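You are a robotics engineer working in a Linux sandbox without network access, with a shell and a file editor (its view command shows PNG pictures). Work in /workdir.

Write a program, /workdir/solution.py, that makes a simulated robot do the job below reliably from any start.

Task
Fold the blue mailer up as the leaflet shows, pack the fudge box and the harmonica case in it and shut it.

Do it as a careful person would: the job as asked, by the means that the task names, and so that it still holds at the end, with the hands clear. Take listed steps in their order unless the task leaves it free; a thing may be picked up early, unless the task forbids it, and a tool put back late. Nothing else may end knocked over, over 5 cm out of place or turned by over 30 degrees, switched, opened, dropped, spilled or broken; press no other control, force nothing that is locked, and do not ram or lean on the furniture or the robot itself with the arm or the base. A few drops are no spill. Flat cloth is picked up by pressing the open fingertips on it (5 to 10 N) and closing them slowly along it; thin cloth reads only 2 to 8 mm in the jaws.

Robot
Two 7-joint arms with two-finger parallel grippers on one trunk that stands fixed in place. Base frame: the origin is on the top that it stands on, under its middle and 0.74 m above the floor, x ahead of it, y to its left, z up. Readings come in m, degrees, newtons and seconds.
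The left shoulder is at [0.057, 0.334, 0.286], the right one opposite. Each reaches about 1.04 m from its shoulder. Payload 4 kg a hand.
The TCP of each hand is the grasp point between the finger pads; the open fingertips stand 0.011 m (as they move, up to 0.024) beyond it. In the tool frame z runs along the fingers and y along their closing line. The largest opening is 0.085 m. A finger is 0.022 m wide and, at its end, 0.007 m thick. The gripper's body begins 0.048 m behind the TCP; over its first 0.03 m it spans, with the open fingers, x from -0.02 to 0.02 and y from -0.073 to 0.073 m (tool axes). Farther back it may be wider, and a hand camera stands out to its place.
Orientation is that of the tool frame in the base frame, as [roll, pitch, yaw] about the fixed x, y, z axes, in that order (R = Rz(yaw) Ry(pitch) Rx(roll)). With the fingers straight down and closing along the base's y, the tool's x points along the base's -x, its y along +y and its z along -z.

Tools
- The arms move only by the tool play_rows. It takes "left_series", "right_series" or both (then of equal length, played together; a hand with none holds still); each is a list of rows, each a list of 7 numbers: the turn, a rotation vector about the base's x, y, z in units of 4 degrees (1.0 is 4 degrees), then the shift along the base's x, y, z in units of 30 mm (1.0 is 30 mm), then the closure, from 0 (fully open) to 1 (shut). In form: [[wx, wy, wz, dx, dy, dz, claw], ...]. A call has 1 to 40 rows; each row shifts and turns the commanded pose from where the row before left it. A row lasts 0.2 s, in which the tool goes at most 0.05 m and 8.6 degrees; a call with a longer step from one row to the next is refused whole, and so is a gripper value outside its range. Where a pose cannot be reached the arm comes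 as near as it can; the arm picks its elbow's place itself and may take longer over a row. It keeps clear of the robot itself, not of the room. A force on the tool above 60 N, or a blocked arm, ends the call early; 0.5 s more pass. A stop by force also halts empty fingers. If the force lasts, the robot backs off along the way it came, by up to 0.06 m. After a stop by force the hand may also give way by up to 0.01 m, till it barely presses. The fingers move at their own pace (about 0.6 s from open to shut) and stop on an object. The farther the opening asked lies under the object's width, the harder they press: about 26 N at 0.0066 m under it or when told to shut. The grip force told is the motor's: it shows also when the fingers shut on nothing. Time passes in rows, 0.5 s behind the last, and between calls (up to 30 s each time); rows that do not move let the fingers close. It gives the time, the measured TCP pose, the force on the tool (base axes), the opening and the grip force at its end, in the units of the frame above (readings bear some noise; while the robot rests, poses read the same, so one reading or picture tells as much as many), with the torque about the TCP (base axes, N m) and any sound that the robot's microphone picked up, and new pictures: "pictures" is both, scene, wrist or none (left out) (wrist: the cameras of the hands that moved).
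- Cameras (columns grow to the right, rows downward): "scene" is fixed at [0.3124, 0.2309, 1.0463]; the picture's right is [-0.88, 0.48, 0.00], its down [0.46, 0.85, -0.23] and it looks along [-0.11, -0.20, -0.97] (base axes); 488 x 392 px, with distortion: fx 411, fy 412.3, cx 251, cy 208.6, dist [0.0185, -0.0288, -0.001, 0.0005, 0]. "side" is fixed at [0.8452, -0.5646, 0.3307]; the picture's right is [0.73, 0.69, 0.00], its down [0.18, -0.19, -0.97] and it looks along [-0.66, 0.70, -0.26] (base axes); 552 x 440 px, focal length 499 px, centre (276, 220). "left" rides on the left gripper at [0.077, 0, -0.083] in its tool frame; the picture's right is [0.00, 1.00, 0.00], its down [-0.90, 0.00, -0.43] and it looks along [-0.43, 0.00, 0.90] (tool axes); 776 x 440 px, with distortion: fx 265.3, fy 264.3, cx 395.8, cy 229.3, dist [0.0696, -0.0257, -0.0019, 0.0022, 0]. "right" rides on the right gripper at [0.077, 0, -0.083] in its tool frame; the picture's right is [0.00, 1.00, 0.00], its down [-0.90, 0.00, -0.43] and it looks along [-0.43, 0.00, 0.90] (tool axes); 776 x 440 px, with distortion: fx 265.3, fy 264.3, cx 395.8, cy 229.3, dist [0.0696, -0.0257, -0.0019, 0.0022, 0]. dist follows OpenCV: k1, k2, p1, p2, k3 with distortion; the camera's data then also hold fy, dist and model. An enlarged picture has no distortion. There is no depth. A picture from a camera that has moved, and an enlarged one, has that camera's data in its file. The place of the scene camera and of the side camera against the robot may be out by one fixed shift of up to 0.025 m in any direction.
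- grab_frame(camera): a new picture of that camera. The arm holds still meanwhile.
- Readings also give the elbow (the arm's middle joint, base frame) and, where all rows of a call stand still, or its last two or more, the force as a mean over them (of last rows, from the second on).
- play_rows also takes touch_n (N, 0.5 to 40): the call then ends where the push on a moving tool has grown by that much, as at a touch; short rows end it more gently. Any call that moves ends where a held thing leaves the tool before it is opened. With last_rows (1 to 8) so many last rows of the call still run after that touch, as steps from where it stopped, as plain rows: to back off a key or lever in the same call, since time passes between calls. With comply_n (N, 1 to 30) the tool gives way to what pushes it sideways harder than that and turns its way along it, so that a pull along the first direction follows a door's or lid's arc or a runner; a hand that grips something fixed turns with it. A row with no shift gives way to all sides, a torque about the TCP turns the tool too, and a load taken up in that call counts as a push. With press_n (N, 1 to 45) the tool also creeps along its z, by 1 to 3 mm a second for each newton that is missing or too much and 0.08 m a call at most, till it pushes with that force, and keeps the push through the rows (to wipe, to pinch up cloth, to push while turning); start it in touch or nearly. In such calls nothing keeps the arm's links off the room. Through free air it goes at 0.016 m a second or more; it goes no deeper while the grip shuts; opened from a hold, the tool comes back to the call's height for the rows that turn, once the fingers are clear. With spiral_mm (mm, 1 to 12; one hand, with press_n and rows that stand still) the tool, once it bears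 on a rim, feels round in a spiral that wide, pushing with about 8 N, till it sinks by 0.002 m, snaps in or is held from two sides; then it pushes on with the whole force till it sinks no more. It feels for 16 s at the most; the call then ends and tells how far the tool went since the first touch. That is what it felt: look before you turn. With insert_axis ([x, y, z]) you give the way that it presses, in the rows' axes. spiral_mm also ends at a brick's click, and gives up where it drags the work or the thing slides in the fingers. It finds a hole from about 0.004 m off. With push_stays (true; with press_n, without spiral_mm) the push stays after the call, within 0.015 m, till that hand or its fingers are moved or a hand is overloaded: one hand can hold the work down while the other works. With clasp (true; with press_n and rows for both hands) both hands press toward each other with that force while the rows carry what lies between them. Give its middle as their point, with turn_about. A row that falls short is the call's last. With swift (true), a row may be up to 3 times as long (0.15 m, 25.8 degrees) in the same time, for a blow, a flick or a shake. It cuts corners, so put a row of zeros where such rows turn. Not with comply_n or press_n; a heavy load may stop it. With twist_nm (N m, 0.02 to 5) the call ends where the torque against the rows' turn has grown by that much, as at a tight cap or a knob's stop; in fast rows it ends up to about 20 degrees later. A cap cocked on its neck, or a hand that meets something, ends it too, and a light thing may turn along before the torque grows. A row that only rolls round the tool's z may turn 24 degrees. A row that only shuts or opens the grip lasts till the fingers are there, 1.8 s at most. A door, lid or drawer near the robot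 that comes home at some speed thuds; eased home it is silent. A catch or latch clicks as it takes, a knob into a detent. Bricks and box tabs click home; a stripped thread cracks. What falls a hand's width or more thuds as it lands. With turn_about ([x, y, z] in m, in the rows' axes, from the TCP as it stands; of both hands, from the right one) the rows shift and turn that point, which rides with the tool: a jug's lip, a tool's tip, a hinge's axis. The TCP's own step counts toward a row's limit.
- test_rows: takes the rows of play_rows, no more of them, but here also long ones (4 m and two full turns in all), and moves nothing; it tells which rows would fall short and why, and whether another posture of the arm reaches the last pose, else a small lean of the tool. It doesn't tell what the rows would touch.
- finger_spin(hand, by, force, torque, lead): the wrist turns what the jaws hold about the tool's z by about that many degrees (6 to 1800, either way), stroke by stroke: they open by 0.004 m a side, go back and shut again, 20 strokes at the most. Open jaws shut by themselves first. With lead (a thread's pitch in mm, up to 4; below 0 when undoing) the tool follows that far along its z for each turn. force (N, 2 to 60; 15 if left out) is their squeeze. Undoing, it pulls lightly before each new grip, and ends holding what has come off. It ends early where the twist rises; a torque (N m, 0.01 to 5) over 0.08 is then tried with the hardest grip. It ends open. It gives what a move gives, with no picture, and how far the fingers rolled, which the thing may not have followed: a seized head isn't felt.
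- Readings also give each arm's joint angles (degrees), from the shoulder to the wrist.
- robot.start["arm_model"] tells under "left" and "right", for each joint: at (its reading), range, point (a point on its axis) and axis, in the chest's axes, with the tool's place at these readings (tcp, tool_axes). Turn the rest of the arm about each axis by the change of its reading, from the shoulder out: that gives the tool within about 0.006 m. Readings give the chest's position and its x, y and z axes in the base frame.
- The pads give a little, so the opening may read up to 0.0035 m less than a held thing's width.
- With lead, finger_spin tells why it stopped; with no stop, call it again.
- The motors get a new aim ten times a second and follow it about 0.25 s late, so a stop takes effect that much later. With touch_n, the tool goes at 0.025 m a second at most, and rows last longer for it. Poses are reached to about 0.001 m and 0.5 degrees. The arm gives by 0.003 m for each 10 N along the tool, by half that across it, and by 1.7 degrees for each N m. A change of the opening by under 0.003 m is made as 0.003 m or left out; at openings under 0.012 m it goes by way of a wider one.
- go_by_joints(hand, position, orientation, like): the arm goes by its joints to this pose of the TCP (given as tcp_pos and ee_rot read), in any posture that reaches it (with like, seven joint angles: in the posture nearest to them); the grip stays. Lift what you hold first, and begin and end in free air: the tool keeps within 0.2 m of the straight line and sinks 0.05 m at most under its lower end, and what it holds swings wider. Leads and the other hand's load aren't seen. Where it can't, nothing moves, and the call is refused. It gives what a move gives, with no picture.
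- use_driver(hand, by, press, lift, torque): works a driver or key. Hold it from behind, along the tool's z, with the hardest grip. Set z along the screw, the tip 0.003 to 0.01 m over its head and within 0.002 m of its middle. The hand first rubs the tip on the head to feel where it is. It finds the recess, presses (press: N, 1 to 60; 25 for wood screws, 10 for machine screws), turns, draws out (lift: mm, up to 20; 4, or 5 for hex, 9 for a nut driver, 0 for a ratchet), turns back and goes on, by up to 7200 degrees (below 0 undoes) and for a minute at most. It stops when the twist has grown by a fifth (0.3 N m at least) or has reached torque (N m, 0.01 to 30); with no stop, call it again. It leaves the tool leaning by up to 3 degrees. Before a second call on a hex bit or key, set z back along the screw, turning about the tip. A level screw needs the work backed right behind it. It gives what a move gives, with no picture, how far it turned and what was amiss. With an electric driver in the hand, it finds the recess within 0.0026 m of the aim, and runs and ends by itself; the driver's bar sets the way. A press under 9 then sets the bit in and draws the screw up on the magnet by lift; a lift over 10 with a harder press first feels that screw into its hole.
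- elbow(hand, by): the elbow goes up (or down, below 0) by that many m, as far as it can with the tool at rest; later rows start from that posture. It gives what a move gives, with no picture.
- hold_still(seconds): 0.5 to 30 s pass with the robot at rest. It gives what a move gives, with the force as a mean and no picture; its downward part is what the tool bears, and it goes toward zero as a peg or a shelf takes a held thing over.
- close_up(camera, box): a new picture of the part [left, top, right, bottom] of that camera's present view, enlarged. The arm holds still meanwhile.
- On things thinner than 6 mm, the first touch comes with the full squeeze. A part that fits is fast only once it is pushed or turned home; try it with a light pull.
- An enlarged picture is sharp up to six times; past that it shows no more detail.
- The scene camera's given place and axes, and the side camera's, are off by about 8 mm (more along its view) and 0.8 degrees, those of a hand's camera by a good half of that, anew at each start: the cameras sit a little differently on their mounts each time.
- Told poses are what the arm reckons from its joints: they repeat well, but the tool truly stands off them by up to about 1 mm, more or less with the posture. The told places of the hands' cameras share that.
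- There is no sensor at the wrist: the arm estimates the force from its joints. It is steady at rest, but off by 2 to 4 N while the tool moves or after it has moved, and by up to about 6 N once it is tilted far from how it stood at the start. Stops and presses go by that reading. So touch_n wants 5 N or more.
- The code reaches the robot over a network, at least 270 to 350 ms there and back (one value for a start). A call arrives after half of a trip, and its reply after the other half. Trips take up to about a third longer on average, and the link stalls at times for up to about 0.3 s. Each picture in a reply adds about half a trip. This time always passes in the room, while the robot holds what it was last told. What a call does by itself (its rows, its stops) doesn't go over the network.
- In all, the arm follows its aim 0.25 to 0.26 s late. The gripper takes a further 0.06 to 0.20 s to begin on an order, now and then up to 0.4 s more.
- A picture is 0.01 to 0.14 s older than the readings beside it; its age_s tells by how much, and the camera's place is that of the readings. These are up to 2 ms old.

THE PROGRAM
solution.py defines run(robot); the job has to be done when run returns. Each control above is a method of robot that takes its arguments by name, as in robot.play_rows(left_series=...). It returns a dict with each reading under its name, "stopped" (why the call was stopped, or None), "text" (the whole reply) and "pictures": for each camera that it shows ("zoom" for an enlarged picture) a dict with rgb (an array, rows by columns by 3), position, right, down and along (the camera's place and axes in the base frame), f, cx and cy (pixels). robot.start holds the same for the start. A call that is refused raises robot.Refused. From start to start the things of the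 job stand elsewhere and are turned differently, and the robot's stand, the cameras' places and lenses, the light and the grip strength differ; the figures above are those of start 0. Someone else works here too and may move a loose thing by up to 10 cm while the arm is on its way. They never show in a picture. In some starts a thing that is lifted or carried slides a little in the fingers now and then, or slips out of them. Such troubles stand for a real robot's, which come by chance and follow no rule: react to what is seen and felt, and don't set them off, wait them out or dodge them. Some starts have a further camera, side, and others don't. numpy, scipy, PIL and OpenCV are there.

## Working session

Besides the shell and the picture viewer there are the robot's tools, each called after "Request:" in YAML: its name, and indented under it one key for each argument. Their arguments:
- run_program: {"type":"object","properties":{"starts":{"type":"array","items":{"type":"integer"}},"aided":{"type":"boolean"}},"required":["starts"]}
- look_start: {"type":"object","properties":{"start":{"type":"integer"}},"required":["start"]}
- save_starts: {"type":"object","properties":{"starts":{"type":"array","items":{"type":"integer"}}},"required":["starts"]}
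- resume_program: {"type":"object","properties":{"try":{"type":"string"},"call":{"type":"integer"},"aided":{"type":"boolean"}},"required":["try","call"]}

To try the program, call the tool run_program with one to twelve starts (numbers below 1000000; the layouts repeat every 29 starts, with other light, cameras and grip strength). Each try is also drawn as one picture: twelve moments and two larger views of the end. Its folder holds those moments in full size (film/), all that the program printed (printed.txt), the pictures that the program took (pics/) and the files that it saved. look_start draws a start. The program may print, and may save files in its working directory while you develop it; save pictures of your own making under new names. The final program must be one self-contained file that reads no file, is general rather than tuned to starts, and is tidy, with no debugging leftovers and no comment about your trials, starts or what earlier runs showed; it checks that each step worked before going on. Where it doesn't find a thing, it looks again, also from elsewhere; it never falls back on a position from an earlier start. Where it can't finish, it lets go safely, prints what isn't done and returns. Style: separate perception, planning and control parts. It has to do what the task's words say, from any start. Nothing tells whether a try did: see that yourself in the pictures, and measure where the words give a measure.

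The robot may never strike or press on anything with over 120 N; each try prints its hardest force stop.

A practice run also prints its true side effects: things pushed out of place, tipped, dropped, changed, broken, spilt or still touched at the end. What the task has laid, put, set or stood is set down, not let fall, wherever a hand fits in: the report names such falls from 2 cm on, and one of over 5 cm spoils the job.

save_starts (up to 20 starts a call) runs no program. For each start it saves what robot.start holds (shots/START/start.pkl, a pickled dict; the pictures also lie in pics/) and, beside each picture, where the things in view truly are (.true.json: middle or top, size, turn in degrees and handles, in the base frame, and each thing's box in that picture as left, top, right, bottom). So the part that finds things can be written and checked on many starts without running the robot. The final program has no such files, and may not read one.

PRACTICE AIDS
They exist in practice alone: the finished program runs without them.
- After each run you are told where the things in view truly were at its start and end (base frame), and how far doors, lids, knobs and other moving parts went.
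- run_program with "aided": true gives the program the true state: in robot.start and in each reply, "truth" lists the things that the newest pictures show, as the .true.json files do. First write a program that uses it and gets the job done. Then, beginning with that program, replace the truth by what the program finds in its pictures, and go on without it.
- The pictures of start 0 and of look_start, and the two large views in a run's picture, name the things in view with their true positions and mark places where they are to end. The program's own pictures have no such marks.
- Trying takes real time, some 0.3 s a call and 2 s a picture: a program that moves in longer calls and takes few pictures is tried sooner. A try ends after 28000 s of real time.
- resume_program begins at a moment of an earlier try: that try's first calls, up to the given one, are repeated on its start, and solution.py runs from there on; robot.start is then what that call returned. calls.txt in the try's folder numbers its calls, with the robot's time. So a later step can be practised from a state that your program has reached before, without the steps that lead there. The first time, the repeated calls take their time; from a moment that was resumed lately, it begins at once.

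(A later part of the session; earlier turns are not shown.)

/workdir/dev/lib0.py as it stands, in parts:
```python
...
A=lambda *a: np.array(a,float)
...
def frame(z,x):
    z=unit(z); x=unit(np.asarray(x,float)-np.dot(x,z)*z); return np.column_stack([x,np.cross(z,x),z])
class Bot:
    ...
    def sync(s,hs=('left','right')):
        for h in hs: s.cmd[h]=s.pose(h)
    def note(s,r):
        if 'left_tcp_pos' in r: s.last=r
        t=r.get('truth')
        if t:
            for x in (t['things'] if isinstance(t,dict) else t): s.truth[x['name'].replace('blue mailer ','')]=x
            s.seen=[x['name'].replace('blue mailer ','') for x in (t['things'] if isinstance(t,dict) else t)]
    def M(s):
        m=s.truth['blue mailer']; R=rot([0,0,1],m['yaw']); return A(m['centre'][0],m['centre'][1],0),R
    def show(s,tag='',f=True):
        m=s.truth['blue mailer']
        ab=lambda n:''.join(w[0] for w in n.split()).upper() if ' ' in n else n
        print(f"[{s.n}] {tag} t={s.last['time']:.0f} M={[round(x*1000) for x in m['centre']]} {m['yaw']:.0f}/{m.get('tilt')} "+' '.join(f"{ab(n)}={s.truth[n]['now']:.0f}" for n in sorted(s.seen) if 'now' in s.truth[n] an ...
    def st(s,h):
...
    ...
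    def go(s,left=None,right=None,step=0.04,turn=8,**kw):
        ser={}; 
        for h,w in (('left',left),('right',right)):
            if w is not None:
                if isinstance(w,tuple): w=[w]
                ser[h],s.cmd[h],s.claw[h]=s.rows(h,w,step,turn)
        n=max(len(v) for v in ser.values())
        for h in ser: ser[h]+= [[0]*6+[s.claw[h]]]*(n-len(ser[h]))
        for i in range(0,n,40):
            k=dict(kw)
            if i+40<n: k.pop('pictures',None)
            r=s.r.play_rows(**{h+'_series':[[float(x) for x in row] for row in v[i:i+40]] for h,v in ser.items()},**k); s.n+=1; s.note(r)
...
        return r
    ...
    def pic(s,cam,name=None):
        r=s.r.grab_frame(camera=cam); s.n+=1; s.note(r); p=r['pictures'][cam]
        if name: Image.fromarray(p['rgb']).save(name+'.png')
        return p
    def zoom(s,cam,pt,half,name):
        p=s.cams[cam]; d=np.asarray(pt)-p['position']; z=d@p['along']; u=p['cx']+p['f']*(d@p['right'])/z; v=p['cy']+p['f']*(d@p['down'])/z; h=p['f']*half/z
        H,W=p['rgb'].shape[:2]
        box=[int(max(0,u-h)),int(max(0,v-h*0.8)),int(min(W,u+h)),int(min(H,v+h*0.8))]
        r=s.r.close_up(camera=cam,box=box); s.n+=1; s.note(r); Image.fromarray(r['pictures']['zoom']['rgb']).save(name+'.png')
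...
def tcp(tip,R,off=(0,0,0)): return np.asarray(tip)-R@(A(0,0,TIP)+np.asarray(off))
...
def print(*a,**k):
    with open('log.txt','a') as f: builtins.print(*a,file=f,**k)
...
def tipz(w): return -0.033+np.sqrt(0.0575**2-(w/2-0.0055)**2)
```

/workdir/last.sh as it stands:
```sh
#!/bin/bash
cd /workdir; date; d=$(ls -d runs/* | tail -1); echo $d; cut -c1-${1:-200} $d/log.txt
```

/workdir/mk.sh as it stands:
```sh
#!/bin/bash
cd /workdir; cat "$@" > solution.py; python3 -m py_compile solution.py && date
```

```bash
cd /workdir; ./last.sh 190 | sed 's/l p=[^|]*|//'
```

```text
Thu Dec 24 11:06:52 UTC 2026
runs/015_start12
[0] start t=0 M=[217, -21, 2] 88/0     r p=[454.8, -296.8, 244.7] F=[0.0, 0.0, 0.0]
[2]  t=6 M=[217, -21, 2] 88/0     r p=[319.3, -54.4, 38.3] F=[-1.1, 0.6, -0.3]
   STOP stopped in row 10 (right hand): the force on the tool changed by as mu
tilt 6 edge z at touch 0.0005108603692753587
[4] edge t=12 M=[217, -21, 2] 88/0     r p=[307.7, -53.5, 22.5] F=[12.1, -0.1, 1.4]
[5] lift4 t=14 M=[217, -21, 2] 88/0 FW=3    r p=[307.3, -53.6, 25.9] F=[11.3, 0.2, -1.5]
[6] lift8 t=15 M=[217, -21, 2] 88/0 FW=7    r p=[306.7, -54.0, 30.4] F=[10.8, 1.4, -2.1]
[7] lift15 t=17 M=[217, -22, 2] 88/0 FW=13    r p=[305.5, -54.2, 37.1] F=[11.2, 2.4, -1.9]
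[8] lift20 t=19 M=[217, -22, 2] 88/0 FW=17    r p=[303.9, -54.3, 41.6] F=[11.2, 0.3, -1.6]
[9] lift25 t=20 M=[217, -22, 2] 88/0 FW=22    r p=[301.8, -54.3, 46.8] F=[11.4, 0.6, -0.7]
[10] lift30 t=22 M=[217, -22, 2] 88/0 FW=27    r p=[299.4, -54.2, 51.7] F=[11.6, 1.5, 0.9]
[11] lift35 t=24 M=[217, -22, 2] 88/0 FW=31    r p=[297.0, -54.2, 55.9] F=[10.8, 0.8, 0.8]
[12] off t=24 M=[217, -22, 2] 88/0 FW=10    r p=[315.7, -54.6, 54.1] F=[-0.8, 0.9, -0.1]
[14]  t=28 M=[218, -11, 2] 88/0 FW=10    r p=[315.7, -54.6, 54.4] F=[-0.9, 0.6, 0.0]
[15] under t=30 M=[217, -11, 2] 88/0 FW=6    r p=[333.7, -90.7, 30.8] F=[1.8, 2.8, 0.4]
[16] fold30 t=32 M=[217, -11, 2] 88/0 FW=8    r p=[330.7, -90.7, 39.6] F=[0.3, 3.1, -1.7]
[17] fold45 t=34 M=[217, -11, 2] 88/0 FW=8    r p=[323.8, -90.2, 49.8] F=[1.3, 2.4, -1.3]
[18]   back t=36 M=[217, -11, 2] 88/0 FW=2    r p=[335.5, -90.8, 26.9] F=[0.7, 3.5, 2.1]
[20] fold60 t=39 M=[217, -11, 2] 88/0 FW=8    r p=[313.1, -89.8, 58.2] F=[2.0, 2.6, -1.0]
[21] fold75 t=41 M=[217, -11, 2] 88/0 FW=8    r p=[301.1, -89.6, 63.3] F=[2.0, 3.4, -1.0]
[22] fold90 t=43 M=[217, -11, 2] 88/0 FW=8    r p=[288.0, -89.5, 65.5] F=[2.8, 2.8, -0.6]
[23]   back t=45 M=[217, -11, 2] 88/0 FW=8    r p=[325.5, -90.7, 47.0] F=[-0.7, 2.0, -0.9]
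[25] fold105 t=48 M=[217, -11, 2] 88/0 FW=8    r p=[278.0, -89.1, 60.6] F=[2.4, 3.2, 0.9]
[26]   back t=51 M=[217, -11, 2] 88/0 FW=8    r p=[317.0, -91.0, 55.3] F=[0.1, 2.8, -0.3]
[28] fold120 t=55 M=[217, -11, 2] 88/0 FW=8    r p=[267.7, -88.7, 49.3] F=[1.6, 4.7, 0.6]
[29]   back t=57 M=[217, -11, 2] 88/0 FW=8    r p=[305.0, -90.2, 61.9] F=[0.0, 2.8, -1.9]
[31] fold135 t=61 M=[217, -10, 2] 88/0     r p=[261.6, -88.3, 40.8] F=[8.9, 0.6, 13.2]
[32]   back t=64 M=[217, -10, 2] 88/0 FW=7    r p=[292.3, -89.8, 64.6] F=[0.5, 3.1, -1.9]
[32] wait t=70 M=[217, -10, 2] 88/0 FW=7    r p=[292.3, -89.8, 64.6] F=[0.5, 3.3, -1.6]
[32] wait t=76 M=[217, -10, 2] 88/0 FW=7    r p=[292.3, -89.8, 64.6] F=[0.6, 3.3, -1.7]
[32] wait t=82 M=[217, -10, 2] 88/0 FW=7    r p=[292.3, -89.8, 64.6] F=[0.5, 3.1, -2.0]
```

```bash
cd /workdir; cat > dev/e7.py <<'E'
def run(robot):
    b=Bot(robot); b.cams=robot.start['pictures']; b.pic('scene'); b.show('start')
    o,R=b.M(); W=lambda x,y,z:o+R@A(x,y,z)
    s,c=sd,cd
    w=0.055; cl=1-w/0.085; b.claw['right']=cl; b.claw['left']=1
    D=frame(R@A(0,-s(8),-c(8)),R@A(0,1,0))
    def pose(t,p):
        T=frame(R@A(0,s(t),-c(t)),R@A(-1,0,0)); sg=-np.sign(T[:,1]@R[:,1])
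        return (p-T@A(0,sg*w/2,tipz(w)),T,cl)
    Lc=0.058; q=b.cmd['right'][0]-R@A(0,Lc*(1-c(35)),Lc*s(35))
    for a in (45,55,65):
        b.go(right=[(q+R@A(0,Lc*(1-c(a)),Lc*s(a)),)]+[(None,)]*2,step=0.003); b.show(f'lift{a}')
    b.go(right=[(b.cmd['right'][0]+R@A(0,-0.012,0.006),),(b.cmd['right'][0]+R@A(0,-0.05,0.0),)]); b.show('off')
    b.sync(['left']); p=b.cmd['left'][0]
    b.go(left=[(p+A(0,0,0.03),)]+[(None,)]*2); b.sync(['left'])
    b.go(left=[(tcp(W(0.075,0.03,0.02),D),D,1),(tcp(W(0.075,0.03,0.008),D),D,1)])
    r=b.go(left=[(None,)]*6,press_n=25,push_stays=True); b.show()
    def at(a,r=0.05):
        return pose(max(35,a-60),W(-0.065,-0.054-r*c(a)-0.0015*s(a),0.0015+r*s(a)-0.0015*c(a)))
    w=-0.014; cl=1
    b.go(right=[pose(35,W(-0.065,-0.14,0.02)),pose(35,W(-0.065,-0.13,0.009)),pose(35,W(-0.065,-0.108,0.009))]); b.show('under')
    for a in (45,60,75,90,105,120,135,150):
        b.go(right=[at(a,0.05)]+[(None,)]*2,step=0.005); b.show(f'fold{a}')
        if a in (90,105,120,135,150):
            b.go(right=[at(x) for x in range(a-10,a-75,-10) if x>10]+[(None,)]*2,step=0.01); b.show(f'  back')
            if a<150: b.go(right=[at(x) for x in range(a-60,a,10) if x>10],step=0.01)
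    for k in range(2):
        b.note(robot.hold_still(seconds=10)); b.show('wait')
    b.zoom('side',W(-0.03,-0.06,0.04),0.12,f'z') if 'side' in b.cams else None
E
./mk.sh dev/lib0.py dev/e7.py
```

```text
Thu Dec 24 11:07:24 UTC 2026
```

Request:
resume_program:
  try: "015_start12"
  call: 11
  aided: true

```text
start 12: the program ran to its end; ended at 100 s after 28 calls; force stops 0; side effects: gift box is still touched; picture: runs/016_start12/film.png
truly, at the start (base frame, m): blue mailer middle [0.217, -0.021, 0.002], turned 88.0 degrees; fudge box middle [0.185, -0.355, 0.011], turned 39.0 degrees; blue mailer inside top [0.213, -0.021, 0.003], turned 88.0 degrees; harmonica case middle [0.286, 0.326, 0.011], turned 147.0 degrees; blue mailer left front ear middle [0.299, -0.132, 0.002], turned to -0.0 degrees (shut 90.0, open 0.0); blue mailer right front ear middle [0.305, 0.085, 0.002], turned to -0.0 degrees (shut 90.0, open 0.0); blue mailer left inner wall middle [0.212, -0.213, 0.002], turned to 0.0 degrees (shut 90.0, open 0.0); blue mailer left wall top middle [0.213, -0.178, 0.002], turned to 0.0 degrees (shut 90.0, open 0.0); blue mailer right inner wall middle [0.223, 0.171, 0.002], turned to 0.0 degrees (shut 90.0, open 0.0); blue mailer right wall top middle [0.222, 0.136, 0.002], turned to 0.0 degrees (shut 90.0, open 0.0); blue mailer right outer wall middle [0.221, 0.1, 0.002], turned to -0.0 degrees (shut 90.0, open 0.0); blue mailer front wall middle [0.303, -0.024, 0.002], turned to 0.0 degrees (shut 90.0, open 0.0); blue mailer left outer wall middle [0.214, -0.142, 0.002], turned to -0.0 degrees (shut 90.0, open 0.0); blue mailer right back ear middle [0.135, 0.09, 0.002], turned to 0.0 degrees (shut 90.0, open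 0.0); blue mailer left back ear middle [0.129, -0.127, 0.002], turned to 0.0 degrees (shut 90.0, open 0.0)
truly, at the end (base frame, m): blue mailer middle [0.217, -0.022, 0.002], turned 88.0 degrees; fudge box middle [0.185, -0.355, 0.011], turned 39.0 degrees; blue mailer inside top [0.213, -0.022, 0.003], turned 88.0 degrees; harmonica case middle [0.286, 0.326, 0.011], turned 147.0 degrees; blue mailer right outer wall middle [0.221, 0.099, 0.002], turned to 0.1 degrees (shut 90.0, open 0.0); blue mailer right back ear middle [0.136, 0.09, 0.002], turned to 0.1 degrees (shut 90.0, open 0.0); blue mailer right wall top middle [0.223, 0.135, 0.002], turned to -0.0 degrees (shut 90.0, open 0.0); blue mailer back wall middle [0.13, -0.019, 0.002], turned to 0.1 degrees (shut 90.0, open 0.0); blue mailer left front ear middle [0.296, -0.134, 0.013], turned to -0.0 degrees (shut 90.0, open 0.0); blue mailer front wall middle [0.301, -0.025, 0.013], turned to 21.1 degrees (shut 90.0, open 0.0); blue mailer right front ear middle [0.304, 0.084, 0.013], turned to -0.0 degrees (shut 90.0, open 0.0); blue mailer right inner wall middle [0.224, 0.17, 0.002], turned to -0.0 degrees (shut 90.0, open 0.0); blue mailer right lid wing middle [0.049, 0.085, 0.002], turned to 0.0 degrees (shut 90.0, open 0.0); blue mailer left outer wall middle [0.213, -0.143, 0.002], turned to -0.0 degrees (shut 90.0, open 0.0); blue mailer lid middle [0.046, -0.016, 0.002], turned to -0.0 degrees (shut 90.0, open 0.0); blue mailer left wall top middle [0.211, -0.179, 0.002], turned to -0.0 degrees (shut 90.0, open 0.0)
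truly, parts that move: blue mailer left front ear turns from 90 (shut) to 0 (open) degrees: -0 at the start, -0 to -0 on the way, -0 at the end; blue mailer right front ear turns from 90 (shut) to 0 (open) degrees: -0 at the start, -0 to -0 on the way, -0 at the end; blue mailer left inner wall turns from 90 (shut) to 0 (open) degrees: 0 at the start, 0 to 0 on the way, -0 at the end; blue mailer left wall top turns from 90 (shut) to 0 (open) degrees: 0 at the start, 0 to 0 on the way, -0 at the end; blue mailer right inner wall turns from 90 (shut) to 0 (open) degrees: 0 at the start, 0 to 0 on the way, -0 at the end; blue mailer right wall top turns from 90 (shut) to 0 (open) degrees: 0 at the start, 0 to 0 on the way, -0 at the end; blue mailer right outer wall turns from 90 (shut) to 0 (open) degrees: -0 at the start, -0 to 0.1 on the way, 0.1 at the end; blue mailer front wall turns from 90 (shut) to 0 (open) degrees: 0 at the start, 0 to 60.4 on the way, 21.1 at the end
```

```bash
cd /workdir; ./last.sh 190 | sed 's/l p=[^|]*|//'
```

```text
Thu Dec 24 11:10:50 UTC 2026
runs/016_start12
[1] start t=24 M=[217, -22, 2] 88/0 FW=31    r p=[297.1, -54.1, 55.8] F=[10.8, 0.8, 0.8]
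[2] lift45 t=26 M=[217, -22, 2] 88/0 FW=41    r p=[290.5, -54.0, 64.4] F=[13.3, -2.1, 5.2]
[3] lift55 t=28 M=[217, -22, 2] 88/0 FW=50    r p=[282.6, -53.7, 72.3] F=[12.7, -2.3, 8.1]
[4] lift65 t=30 M=[217, -22, 2] 88/0 FW=60    r p=[273.5, -53.3, 78.5] F=[11.6, -3.9, 9.7]
[5] off t=31 M=[217, -22, 2] 88/0 FW=28    r p=[318.3, -54.5, 73.3] F=[0.3, 1.0, -0.4]
[8]  t=36 M=[217, -22, 2] 88/0 FW=28    r p=[318.2, -53.8, 73.9] F=[-0.1, 0.9, -0.3]
[9] under t=38 M=[217, -22, 2] 88/0 FW=28    r p=[361.6, -87.6, 38.5] F=[-0.8, 2.5, -0.1]
[10] fold45 t=40 M=[217, -22, 2] 88/0 FW=28    r p=[344.0, -86.8, 64.9] F=[1.7, 2.8, -2.3]
[11] fold60 t=42 M=[217, -22, 2] 88/0 FW=28    r p=[334.2, -86.7, 73.0] F=[2.0, 1.9, -0.7]
[12] fold75 t=44 M=[217, -22, 2] 88/0 FW=28    r p=[321.6, -85.9, 79.0] F=[2.1, 1.5, -0.4]
[13] fold90 t=46 M=[217, -22, 2] 88/0 FW=28    r p=[308.6, -86.2, 80.9] F=[0.6, 2.6, -0.6]
[14]   back t=48 M=[217, -22, 2] 88/0 FW=28    r p=[355.1, -88.3, 46.1] F=[1.1, 3.2, 0.4]
[16] fold105 t=52 M=[217, -22, 2] 88/0 FW=28    r p=[298.3, -85.3, 75.7] F=[2.0, 2.7, -0.7]
[17]   back t=55 M=[217, -22, 2] 88/0 FW=28    r p=[349.5, -87.6, 57.6] F=[-0.3, 3.3, 0.5]
[19] fold120 t=59 M=[217, -22, 2] 88/0 FW=28    r p=[288.2, -85.4, 65.0] F=[2.6, 2.3, -0.3]
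[20]   back t=62 M=[217, -22, 2] 88/0 FW=28    r p=[340.9, -86.9, 68.2] F=[0.3, 1.9, -0.5]
[22] fold135 t=67 M=[217, -22, 2] 88/0 FW=21    r p=[277.7, -84.0, 53.9] F=[2.2, 3.7, 0.7]
[23]   back t=70 M=[217, -22, 2] 88/0 FW=21    r p=[329.7, -86.4, 77.2] F=[0.2, 2.9, -0.2]
[25] fold150 t=74 M=[217, -22, 2] 88/0 FW=18    r p=[276.9, -84.3, 52.5] F=[4.9, 3.6, 0.2]
[26]   back t=78 M=[217, -22, 2] 88/0 FW=21    r p=[323.7, -86.7, 97.1] F=[-1.1, 2.3, -0.7]
[26] wait t=89 M=[217, -22, 2] 88/0 FW=21    r p=[323.7, -86.7, 97.1] F=[-1.0, 2.4, -0.7]
[26] wait t=99 M=[217, -22, 2] 88/0 FW=21    r p=[323.7, -86.7, 97.1] F=[-1.3, 2.5, -0.7]
```

```bash
cd /workdir; python3 - <<'E'
s=open('dev/lib0.py').read()
s=s.replace('''            if r['stopped']: print(''','''            ex=[l for l in r['text'].split('\\n') if not l.startswith(('time:','left_','right_','chest ','left joints','right joints','stopped in'))]
            if ex: print('   TXT',' / '.join(ex)[:400])
            if r['stopped']: print(''')
s=s.replace('''        ser={}; 
''','''        ser={}
        if getattr(s,'auto',False):
            for h in ('left','right'):
                e=np.linalg.norm(s.pose(h)[0]-s.cmd[h][0])
                if e>0.005 and (left if h=='left' else right) is not None: print('   resync',h,round(e*1000,1)); s.sync([h])
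''')
open('dev/lib0.py','w').write(s)
s=open('dev/e7.py').read()
i=s.index("    Lc=0.058"); j=s.index("    def at(a")
s=s[:i]+"    b.auto=True\n"+s[j:]
s=s.replace("b.show('under')","b.show('under'); b.st('right')")
open('dev/e7.py','w').write(s)
E
./mk.sh dev/lib0.py dev/e7.py; sed -n '17,21p' runs/016_start12/calls.txt
```

```text
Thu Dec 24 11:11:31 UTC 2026
17 32.4 s play_rows
18 33.8 s play_rows
19 35.8 s play_rows
20 37.7 s play_rows
21 40.3 s play_rows
```

Request:
resume_program:
  try: "016_start12"
  call: 19
  aided: true

```text
start 12: the program ran to its end; ended at 98 s after 21 calls; force stops 0; side effects: gift box is still touched; gift box front is still touched; picture: runs/017_start12/film.png
truly, at the start (base frame, m): blue mailer middle [0.217, -0.021, 0.002], turned 88.0 degrees; fudge box middle [0.185, -0.355, 0.011], turned 39.0 degrees; blue mailer inside top [0.213, -0.021, 0.003], turned 88.0 degrees; harmonica case middle [0.286, 0.326, 0.011], turned 147.0 degrees; blue mailer left front ear middle [0.299, -0.132, 0.002], turned to -0.0 degrees (shut 90.0, open 0.0); blue mailer right front ear middle [0.305, 0.085, 0.002], turned to -0.0 degrees (shut 90.0, open 0.0); blue mailer left inner wall middle [0.212, -0.213, 0.002], turned to 0.0 degrees (shut 90.0, open 0.0); blue mailer left wall top middle [0.213, -0.178, 0.002], turned to 0.0 degrees (shut 90.0, open 0.0); blue mailer right inner wall middle [0.223, 0.171, 0.002], turned to 0.0 degrees (shut 90.0, open 0.0); blue mailer right wall top middle [0.222, 0.136, 0.002], turned to 0.0 degrees (shut 90.0, open 0.0); blue mailer right outer wall middle [0.221, 0.1, 0.002], turned to -0.0 degrees (shut 90.0, open 0.0); blue mailer front wall middle [0.303,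 -0.024, 0.002], turned to 0.0 degrees (shut 90.0, open 0.0); blue mailer left outer wall middle [0.214, -0.142, 0.002], turned to -0.0 degrees (shut 90.0, open 0.0); blue mailer right back ear middle [0.135, 0.09, 0.002], turned to 0.0 degrees (shut 90.0, open 0.0); blue mailer left back ear middle [0.129, -0.127, 0.002], turned to 0.0 degrees (shut 90.0, open 0.0)
truly, at the end (base frame, m): blue mailer middle [0.209, -0.024, 0.002], turned 83.0 degrees; fudge box middle [0.185, -0.355, 0.011], turned 39.0 degrees; blue mailer inside top [0.205, -0.024, 0.003], turned 83.0 degrees; harmonica case middle [0.286, 0.326, 0.011], turned 147.0 degrees; blue mailer right outer wall middle [0.224, 0.096, 0.002], turned to 0.1 degrees (shut 90.0, open 0.0); blue mailer right back ear middle [0.138, 0.094, 0.002], turned to 0.1 degrees (shut 90.0, open 0.0); blue mailer left front ear middle [0.28, -0.143, 0.003], turned to -0.0 degrees (shut 90.0, open 0.0); blue mailer front wall middle [0.295, -0.035, 0.003], turned to 2.6 degrees (shut 90.0, open 0.0); blue mailer right wall top middle [0.228, 0.131, 0.002], turned to -0.0 degrees (shut 90.0, open 0.0); blue mailer left outer wall middle [0.194, -0.145, 0.002], turned to 0.2 degrees (shut 90.0, open 0.0); blue mailer back wall middle [0.123, -0.014, 0.002], turned to 0.0 degrees (shut 90.0, open 0.0); blue mailer left wall top middle [0.19, -0.18, 0.002], turned to -0.0 degrees (shut 90.0, open 0.0); blue mailer right inner wall middle [0.232, 0.166, 0.002], turned to -0.0 degrees (shut 90.0, open 0.0); blue mailer right front ear middle [0.307, 0.073, 0.003], turned to -0.0 degrees (shut 90.0, open 0.0); blue mailer right lid wing middle [0.051, 0.097, 0.002], turned to 0.0 degrees (shut 90.0, open 0.0); blue mailer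 left inner wall middle [0.186, -0.215, 0.002], turned to -0.0 degrees (shut 90.0, open 0.0)
truly, parts that move: blue mailer left front ear turns from 90 (shut) to 0 (open) degrees: -0 at the start, -0 to -0 on the way, -0 at the end; blue mailer right front ear turns from 90 (shut) to 0 (open) degrees: -0 at the start, -0 to -0 on the way, -0 at the end; blue mailer left inner wall turns from 90 (shut) to 0 (open) degrees: 0 at the start, 0 to 0 on the way, -0 at the end; blue mailer left wall top turns from 90 (shut) to 0 (open) degrees: 0 at the start, 0 to 0 on the way, -0 at the end; blue mailer right inner wall turns from 90 (shut) to 0 (open) degrees: 0 at the start, 0 to 0 on the way, -0 at the end; blue mailer right wall top turns from 90 (shut) to 0 (open) degrees: 0 at the start, 0 to 0 on the way, -0 at the end; blue mailer right outer wall turns from 90 (shut) to 0 (open) degrees: -0 at the start, -0 to 0.1 on the way, 0.1 at the end; blue mailer front wall turns from 90 (shut) to 0 (open) degrees: 0 at the start, 0 to 60.4 on the way, 2.6 at the end
```

```bash
cd /workdir; ./last.sh 420 | sed 's/l p=[^|]*|//'
```

```text
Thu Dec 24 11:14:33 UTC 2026
runs/017_start12
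[1] start t=36 M=[217, -22, 2] 88/0 FW=28    r p=[318.0, -53.7, 73.7] F=[-0.1, 0.9, -0.3]
   TXT right hand out of reach, approached as far as the arm can: row 4 (row 4: joint 6, 7 at its end (1 is at the shoulder); short by 0.009 m and 3.0 degrees)
[2] under t=38 M=[217, -22, 2] 88/0 FW=28    r p=[366.0, -88.7, 39.2] F=[1.5, 2.8, -0.1]
   right p=[0.366, -0.0887, 0.0392] r=[148.3, 0.1, -92.0] F=[1.5, 2.8, -0.1] T=[-0.37, 0.31, 0.29] op=0.0 g=27.6 q=[-3.2, 108.0, -117.4, 88.8, 75.1, 117.5, 175.4] 
   resync right 28.9
[3] fold45 t=41 M=[211, -24, 2] 84/0 FW=29    r p=[327.9, -92.2, 53.4] F=[8.1, -0.2, 1.7]
[4] fold60 t=43 M=[210, -24, 2] 84/0 FW=39    r p=[319.4, -92.1, 63.0] F=[11.3, -1.8, 5.5]
   resync right 7.0
[5] fold75 t=45 M=[209, -24, 2] 83/0 FW=28    r p=[296.8, -87.7, 60.8] F=[1.6, 1.7, -2.1]
   resync right 6.8
[6] fold90 t=46 M=[209, -24, 2] 83/0 FW=28    r p=[289.0, -90.0, 66.9] F=[1.5, 3.4, -1.2]
[7]   back t=49 M=[209, -24, 2] 83/0 FW=10    r p=[334.6, -91.8, 32.6] F=[0.7, 4.2, 0.7]
[9] fold105 t=53 M=[209, -24, 2] 83/0 FW=21    r p=[278.9, -89.5, 61.5] F=[1.7, 3.4, -0.6]
[10]   back t=56 M=[209, -24, 2] 83/0 FW=19    r p=[330.0, -91.0, 43.8] F=[0.1, 1.6, 0.1]
[12] fold120 t=60 M=[209, -24, 2] 83/0 FW=20    r p=[268.5, -89.0, 50.2] F=[2.8, 4.4, -1.8]
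[13]   back t=63 M=[209, -24, 2] 83/0 FW=20    r p=[320.9, -91.4, 53.8] F=[0.1, 3.3, -1.3]
[15] fold135 t=68 M=[209, -24, 2] 83/0 FW=3    r p=[260.9, -88.8, 41.3] F=[9.1, 2.2, 9.6]
[16]   back t=71 M=[209, -24, 2] 83/0 FW=14    r p=[309.9, -90.4, 60.0] F=[-0.6, 2.0, -1.0]
   TXT right hand out of reach, approached as far as the arm can: row 4 (row 4: joint 2, 6, 7 at its end (1 is at the shoulder); short by 0.003 m and 2.0 degrees)
[18] fold150 t=75 M=[209, -24, 2] 83/0 FW=3    r p=[261.5, -88.6, 41.1] F=[11.0, 3.3, 11.0]
   resync right 23.7
   TXT right hand out of reach, approached as far as the arm can: row 1 (row 1: joint 2, 6, 7 at its end (1 is at the shoulder); short by 0.004 m and 2.0 degrees)
[19]   back t=76 M=[209, -24, 2] 83/0 FW=3    r p=[260.1, -88.4, 41.5] F=[13.0, 1.9, 14.1]
[19] wait t=87 M=[209, -24, 2] 83/0 FW=3    r p=[260.0, -88.5, 41.6] F=[12.8, 2.8, 14.5]
[19] wait t=98 M=[209, -24, 2] 83/0 FW=3    r p=[259.9, -88.5, 41.6] F=[12.3, 2.9, 14.5]
```

```bash
cd /workdir; cat > dev/e7.py <<'E'
def run(robot):
    b=Bot(robot); b.pic('scene'); b.show('start'); b.auto=True
    o,R=b.M(); W=lambda x,y,z:o+R@A(x,y,z)
    s,c=sd,cd; b.claw['left']=1
    def pose(t,p):
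        T=frame(R@A(0,s(t),-c(t)),R@A(1,0,0)); 
        return (p-R@A(0,0.006*c(t),0.006*s(t))-T@A(0,0,0.024),T,1)
    def at(a,r=0.05):
        return pose(max(35,a-70),W(-0.065,-0.054-r*c(a)-0.0015*s(a),0.0015+r*s(a)-0.0015*c(a)))
    p,T,_=pose(35,W(-0.065,-0.16,0.10))
    b.go(right=[(p,frame(T[:,2],R@A(0,1,1)),1),(p,T,1)]); b.st('right')
    b.go(right=[pose(35,W(-0.065,-0.14,0.03)),pose(35,W(-0.065,-0.13,0.012)),pose(35,W(-0.065,-0.108,0.012))]); b.show('under'); b.st('right')
    b.go(right=[at(x) for x in (30,45,60,75)],step=0.008); b.show('75')
    prev=75
    for a in (90,120,140,160):
        b.go(right=[at(x) for x in range(prev,a,10)]+[at(a)]+[(None,)]*2,step=0.012); b.show(f'fold{a}')
        prev=int(a*0.55)-10
        b.go(right=[at(x) for x in range(a-10,prev-1,-10)]+[(None,)]*2,step=0.015); b.show(f'  back')
    b.note(robot.hold_still(seconds=20)); b.show('wait'); b.st('right')
E
./mk.sh dev/lib0.py dev/e7.py
```

```text
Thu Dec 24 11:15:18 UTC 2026
```

Request:
resume_program:
  try: "016_start12"
  call: 19
  aided: true

```text
start 12: the program ran to its end; ended at 91 s after 13 calls; force stops 1, the hardest at 79 N; side effects: gift box is still touched; picture: runs/018_start12/film.png
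truly, at the start (base frame, m): blue mailer middle [0.217, -0.021, 0.002], turned 88.0 degrees; fudge box middle [0.185, -0.355, 0.011], turned 39.0 degrees; blue mailer inside top [0.213, -0.021, 0.003], turned 88.0 degrees; harmonica case middle [0.286, 0.326, 0.011], turned 147.0 degrees; blue mailer left front ear middle [0.299, -0.132, 0.002], turned to -0.0 degrees (shut 90.0, open 0.0); blue mailer right front ear middle [0.305, 0.085, 0.002], turned to -0.0 degrees (shut 90.0, open 0.0); blue mailer left inner wall middle [0.212, -0.213, 0.002], turned to 0.0 degrees (shut 90.0, open 0.0); blue mailer left wall top middle [0.213, -0.178, 0.002], turned to 0.0 degrees (shut 90.0, open 0.0); blue mailer right inner wall middle [0.223, 0.171, 0.002], turned to 0.0 degrees (shut 90.0, open 0.0); blue mailer right wall top middle [0.222, 0.136, 0.002], turned to 0.0 degrees (shut 90.0, open 0.0); blue mailer right outer wall middle [0.221, 0.1, 0.002], turned to -0.0 degrees (shut 90.0, open 0.0); blue mailer front wall middle [0.303, -0.024, 0.002], turned to 0.0 degrees (shut 90.0, open 0.0); blue mailer left outer wall middle [0.214, -0.142, 0.002], turned to -0.0 degrees (shut 90.0, open 0.0); blue mailer right back ear middle [0.135, 0.09, 0.002], turned to 0.0 degrees (shut 90.0, open 0.0); blue mailer left back ear middle [0.129, -0.127, 0.002], turned to 0.0 degrees (shut 90.0, open 0.0)
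truly, at the end (base frame, m): blue mailer middle [0.197, -0.029, 0.002], turned 76.0 degrees; fudge box middle [0.185, -0.355, 0.011], turned 39.0 degrees; blue mailer inside top [0.193, -0.028, 0.003], turned 76.0 degrees; harmonica case middle [0.286, 0.326, 0.011], turned 147.0 degrees; blue mailer right outer wall middle [0.227, 0.088, 0.002], turned to 0.2 degrees (shut 90.0, open 0.0); blue mailer front wall middle [0.265, -0.046, 0.029], turned to 58.8 degrees (shut 90.0, open 0.0); blue mailer right back ear middle [0.141, 0.098, 0.002], turned to 0.6 degrees (shut 90.0, open 0.0); blue mailer right wall top middle [0.236, 0.123, 0.002], turned to -0.0 degrees (shut 90.0, open 0.0); blue mailer left front ear middle [0.238, -0.152, 0.028], turned to -0.0 degrees (shut 90.0, open 0.0); blue mailer back wall middle [0.113, -0.008, 0.002], turned to 0.0 degrees (shut 90.0, open 0.0); blue mailer right front ear middle [0.292, 0.059, 0.028], turned to -0.0 degrees (shut 90.0, open 0.0); blue mailer right inner wall middle [0.244, 0.157, 0.002], turned to -0.0 degrees (shut 90.0, open 0.0); blue mailer right lid wing middle [0.056, 0.111, 0.002], turned to 0.4 degrees (shut 90.0, open 0.0); blue mailer left outer wall middle [0.167, -0.146, 0.002], turned to 0.0 degrees (shut 90.0, open 0.0); blue mailer lid middle [0.031, 0.013, 0.002], turned to 0.0 degrees (shut 90.0, open 0.0); blue mailer left wall top middle [0.158, -0.181, 0.002], turned to -0.0 degrees (shut 90.0, open 0.0)
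truly, parts that move: blue mailer left front ear turns from 90 (shut) to 0 (open) degrees: -0 at the start, -0 to -0 on the way, -0 at the end; blue mailer right front ear turns from 90 (shut) to 0 (open) degrees: -0 at the start, -0 to -0 on the way, -0 at the end; blue mailer left inner wall turns from 90 (shut) to 0 (open) degrees: 0 at the start, 0 to 0 on the way, 0 at the end; blue mailer left wall top turns from 90 (shut) to 0 (open) degrees: 0 at the start, 0 to 0 on the way, -0 at the end; blue mailer right inner wall turns from 90 (shut) to 0 (open) degrees: 0 at the start, 0 to 0 on the way, -0 at the end; blue mailer right wall top turns from 90 (shut) to 0 (open) degrees: 0 at the start, 0 to 0 on the way, -0 at the end; blue mailer right outer wall turns from 90 (shut) to 0 (open) degrees: -0 at the start, -0 to 1 on the way, 0.2 at the end; blue mailer front wall turns from 90 (shut) to 0 (open) degrees: 0 at the start, 0 to 114.8 on the way, 58.8 at the end
```

```bash
cd /workdir; ./last.sh 420 | sed 's/l p=[^|]*|//'; for g in osmesa egl; do MUJOCO_GL=$g timeout 20 python3 -c "
import mujoco
m=mujoco.MjModel.from_xml_string('<mujoco><worldbody><geom size=\"1\"/></worldbody></mujoco>'); d=mujoco.MjData(m); r=mujoco.Renderer(m); r.update_scene(d); print('$g',r.render().shape)" 2>&1 | tail -1; done
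```

```text
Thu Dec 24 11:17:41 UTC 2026
runs/018_start12
[1] start t=36 M=[217, -22, 2] 88/0 FW=28    r p=[318.0, -53.7, 73.7] F=[-0.1, 0.9, -0.3]
   right p=[0.393, -0.0936, 0.1155] r=[-144.7, 0.1, 88.2] F=[0.0, 3.1, -0.8] T=[-0.29, 0.2, 0.22] op=0.0 g=27.6 q=[2.3, 56.9, -43.5, 78.9, 13.1, 83.6, 44.0] 
[3] under t=43 M=[217, -22, 2] 88/0 FW=28    r p=[341.3, -92.1, 27.6] F=[0.4, 2.3, -0.6]
   right p=[0.3413, -0.0921, 0.0276] r=[-144.9, 0.0, 88.2] F=[0.4, 2.3, -0.6] T=[-0.41, 0.31, 0.16] op=0.0 g=28.1 q=[3.0, 62.0, -41.7, 91.3, 16.7, 67.0, 41.3] 
[4] 75 t=46 M=[213, -24, 2] 86/1 BW=1 FW=70 ROW=1    r p=[301.8, -91.5, 65.2] F=[3.8, 2.8, -1.7]
[5] fold90 t=48 M=[211, -25, 2] 84/0 FW=79 ROW=1    r p=[289.5, -90.7, 67.2] F=[3.5, 1.1, -1.6]
[6]   back t=50 M=[210, -25, 2] 84/0 FW=40 ROW=1    r p=[326.2, -91.5, 48.4] F=[0.1, 3.7, -1.0]
[7] fold120 t=53 M=[206, -27, 2] 81/0 FW=97    r p=[268.0, -89.2, 57.4] F=[3.2, 4.1, 1.9]
[8]   back t=56 M=[205, -28, 2] 80/0 FW=49    r p=[313.7, -91.3, 59.8] F=[0.2, 2.1, -0.7]
[9] fold140 t=60 M=[203, -28, 2] 79/0 FW=115    r p=[258.5, -88.8, 38.9] F=[5.7, 3.0, 5.4]
[10]   back t=63 M=[202, -29, 2] 78/0 FW=58    r p=[306.0, -90.6, 64.4] F=[0.1, 3.7, -0.5]
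   TXT stops so far: 1, the hardest at 79 N
   STOP stopped in row 16 (right hand): the force on the tool passed its limit
[11] fold160 t=67 M=[198, -29, 2] 77/0 FW=95    r p=[262.7, -89.9, 43.3] F=[4.7, 2.5, -1.2]
   TXT stops so far: 1, the hardest at 79 N
[12]   back t=70 M=[197, -29, 2] 76/0 FW=59    r p=[297.2, -89.0, 68.2] F=[-0.2, 3.7, -0.8]
[12] wait t=91 M=[197, -29, 2] 76/0 FW=59    r p=[297.3, -89.0, 68.3] F=[-0.3, 3.7, -0.9]
   right p=[0.2973, -0.089, 0.0683] r=[-142.4, -0.1, 88.3] F=[-0.3, 3.7, -0.9] T=[-0.5, 0.24, 0.35] op=0.0 g=28.1 q=[3.1, 56.6, -43.3, 97.3, 11.6, 67.0, 40.4] 
AttributeError: 'NoneType' object has no attribute 'glGetError'
AttributeError: 'NoneType' object has no attribute 'eglQueryString'
```

```bash
cd /workdir; ls; ls runs dev; cat dev/lib0.py; cat mk.sh last.sh
```

```text
__pycache__
dev
last.sh
mk.sh
montage.py
pics
runs
shots
solution.py
start0
v
dev:
e1.py
e2.py
e3.py
e4.py
e5.py
e6.py
e7.py
lib0.py
t1.py
vis0.py

runs:
003_start21
004_start12
005_start10
006_start12
007_start12
008_start12
009_start12
010_start12
011_start12
012_start12
013_start12
014_start12
015_start12
016_start12
017_start12
018_start12
import numpy as np
from PIL import Image
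from scipy.spatial.transform import Rotation as Rot
np.set_printoptions(precision=4, suppress=True, linewidth=200)
A=lambda *a: np.array(a,float)
def unit(v): v=np.asarray(v,float); return v/np.linalg.norm(v)
def rot(axis,deg): return Rot.from_rotvec(unit(axis)*np.radians(deg)).as_matrix()
def frame(z,x):
    z=unit(z); x=unit(np.asarray(x,float)-np.dot(x,z)*z); return np.column_stack([x,np.cross(z,x),z])
class Bot:
    def __init__(s,robot):
        s.r=robot; s.last=robot.start; s.cmd={}; s.claw={}; s.n=0; s.truth={}
        s.sync(); s.note(robot.start)
        for h in ('left','right'): s.claw[h]=float(np.clip(1-s.last[h+'_opening']/0.085,0,1))
    def pose(s,h): return A(*s.last[h+'_tcp_pos']), Rot.from_euler('xyz',s.last[h+'_ee_rot'],degrees=True).as_matrix()
    def sync(s,hs=('left','right')):
        for h in hs: s.cmd[h]=s.pose(h)
    def note(s,r):
        if 'left_tcp_pos' in r: s.last=r
        t=r.get('truth')
        if t:
            for x in (t['things'] if isinstance(t,dict) else t): s.truth[x['name'].replace('blue mailer ','')]=x
            s.seen=[x['name'].replace('blue mailer ','') for x in (t['things'] if isinstance(t,dict) else t)]
    def M(s):
        m=s.truth['blue mailer']; R=rot([0,0,1],m['yaw']); return A(m['centre'][0],m['centre'][1],0),R
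    def show(s,tag='',f=True):
        m=s.truth['blue mailer']
        ab=lambda n:''.join(w[0] for w in n.split()).upper() if ' ' in n else n
        print(f"[{s.n}] {tag} t={s.last['time']:.0f} M={[round(x*1000) for x in m['centre']]} {m['yaw']:.0f}/{m.get('tilt')} "+' '.join(f"{ab(n)}={s.truth[n]['now']:.0f}" for n in sorted(s.seen) if 'now' in s.truth[n] and abs(s.truth[n]['now'])>0.6), ('  '+s.f()) if f else '')
    def st(s,h):
        l=s.last; print(f"   {h} p={l[h+'_tcp_pos']} r={l[h+'_ee_rot']} F={l[h+'_ft_force']} T={l[h+'_ft_torque']} op={l[h+'_opening']} g={l[h+'_grasp_force']} q={l[h+'_joint angles']} {'STOP' if l['stopped'] else ''}")
    def f(s):
        l=s.last; return ' | '.join(f"{h[0]} p={np.round(A(*l[h+'_tcp_pos'])*1000,1).tolist()} F={l[h+'_ft_force']}" for h in ('left','right'))
    def rows(s,h,way,step=0.04,turn=8):
        p,R=s.cmd[h]; c=s.claw[h]; out=[]
        for w in way:
            p2=p if w[0] is None else np.asarray(w[0],float); R2=R if len(w)<2 or w[1] is None else w[1]; c=c if len(w)<3 or w[2] is None else w[2]
            rv=np.degrees(Rot.from_matrix(R2@R.T).as_rotvec())
            n=max(1,int(np.ceil(max(np.linalg.norm(p2-p)/step,np.linalg.norm(rv)/turn)-1e-6)))
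            out+=[list(rv/n/4)+list((p2-p)/n/0.03)+[c]]*n; p,R=p2,R2
        return out,(p,R),c
    def go(s,left=None,right=None,step=0.04,turn=8,**kw):
        ser={}
        if getattr(s,'auto',False):
            for h in ('left','right'):
                e=np.linalg.norm(s.pose(h)[0]-s.cmd[h][0])
                if e>0.005 and (left if h=='left' else right) is not None: print('   resync',h,round(e*1000,1)); s.sync([h])
        for h,w in (('left',left),('right',right)):
            if w is not None:
                if isinstance(w,tuple): w=[w]
                ser[h],s.cmd[h],s.claw[h]=s.rows(h,w,step,turn)
        n=max(len(v) for v in ser.values())
        for h in ser: ser[h]+= [[0]*6+[s.claw[h]]]*(n-len(ser[h]))
        for i in range(0,n,40):
            k=dict(kw)
            if i+40<n: k.pop('pictures',None)
            r=s.r.play_rows(**{h+'_series':[[float(x) for x in row] for row in v[i:i+40]] for h,v in ser.items()},**k); s.n+=1; s.note(r)
            ex=[l for l in r['text'].split('\n') if not l.startswith(('time:','left_','right_','chest ','left joints','right joints','stopped in'))]
            if ex: print('   TXT',' / '.join(ex)[:400])
            if r['stopped']: print('   STOP',r['stopped'][:70]); s.sync(ser); break
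        return r
    def joints(s,h,p,R,like=None):
        kw={} if like is None else dict(like=list(like))
        r=s.r.go_by_joints(hand=h,position=[float(x) for x in p],orientation=[float(x) for x in Rot.from_matrix(R).as_euler('xyz',degrees=True)],**kw); s.n+=1; s.note(r); s.cmd[h]=(np.asarray(p,float),R)
    def pic(s,cam,name=None):
        r=s.r.grab_frame(camera=cam); s.n+=1; s.note(r); p=r['pictures'][cam]
        if name: Image.fromarray(p['rgb']).save(name+'.png')
        return p
    def zoom(s,cam,pt,half,name):
        p=s.cams[cam]; d=np.asarray(pt)-p['position']; z=d@p['along']; u=p['cx']+p['f']*(d@p['right'])/z; v=p['cy']+p['f']*(d@p['down'])/z; h=p['f']*half/z
        H,W=p['rgb'].shape[:2]
        box=[int(max(0,u-h)),int(max(0,v-h*0.8)),int(min(W,u+h)),int(min(H,v+h*0.8))]
        r=s.r.close_up(camera=cam,box=box); s.n+=1; s.note(r); Image.fromarray(r['pictures']['zoom']['rgb']).save(name+'.png')
TIP=0.024
def tcp(tip,R,off=(0,0,0)): return np.asarray(tip)-R@(A(0,0,TIP)+np.asarray(off))
import builtins
def print(*a,**k):
    with open('log.txt','a') as f: builtins.print(*a,file=f,**k)
sd=lambda a:np.sin(np.radians(a)); cd=lambda a:np.cos(np.radians(a))
def tipz(w): return -0.033+np.sqrt(0.0575**2-(w/2-0.0055)**2)
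#!/bin/bash
cd /workdir; cat "$@" > solution.py; python3 -m py_compile solution.py && date
#!/bin/bash
cd /workdir; date; d=$(ls -d runs/* | tail -1); echo $d; cut -c1-${1:-200} $d/log.txt
```

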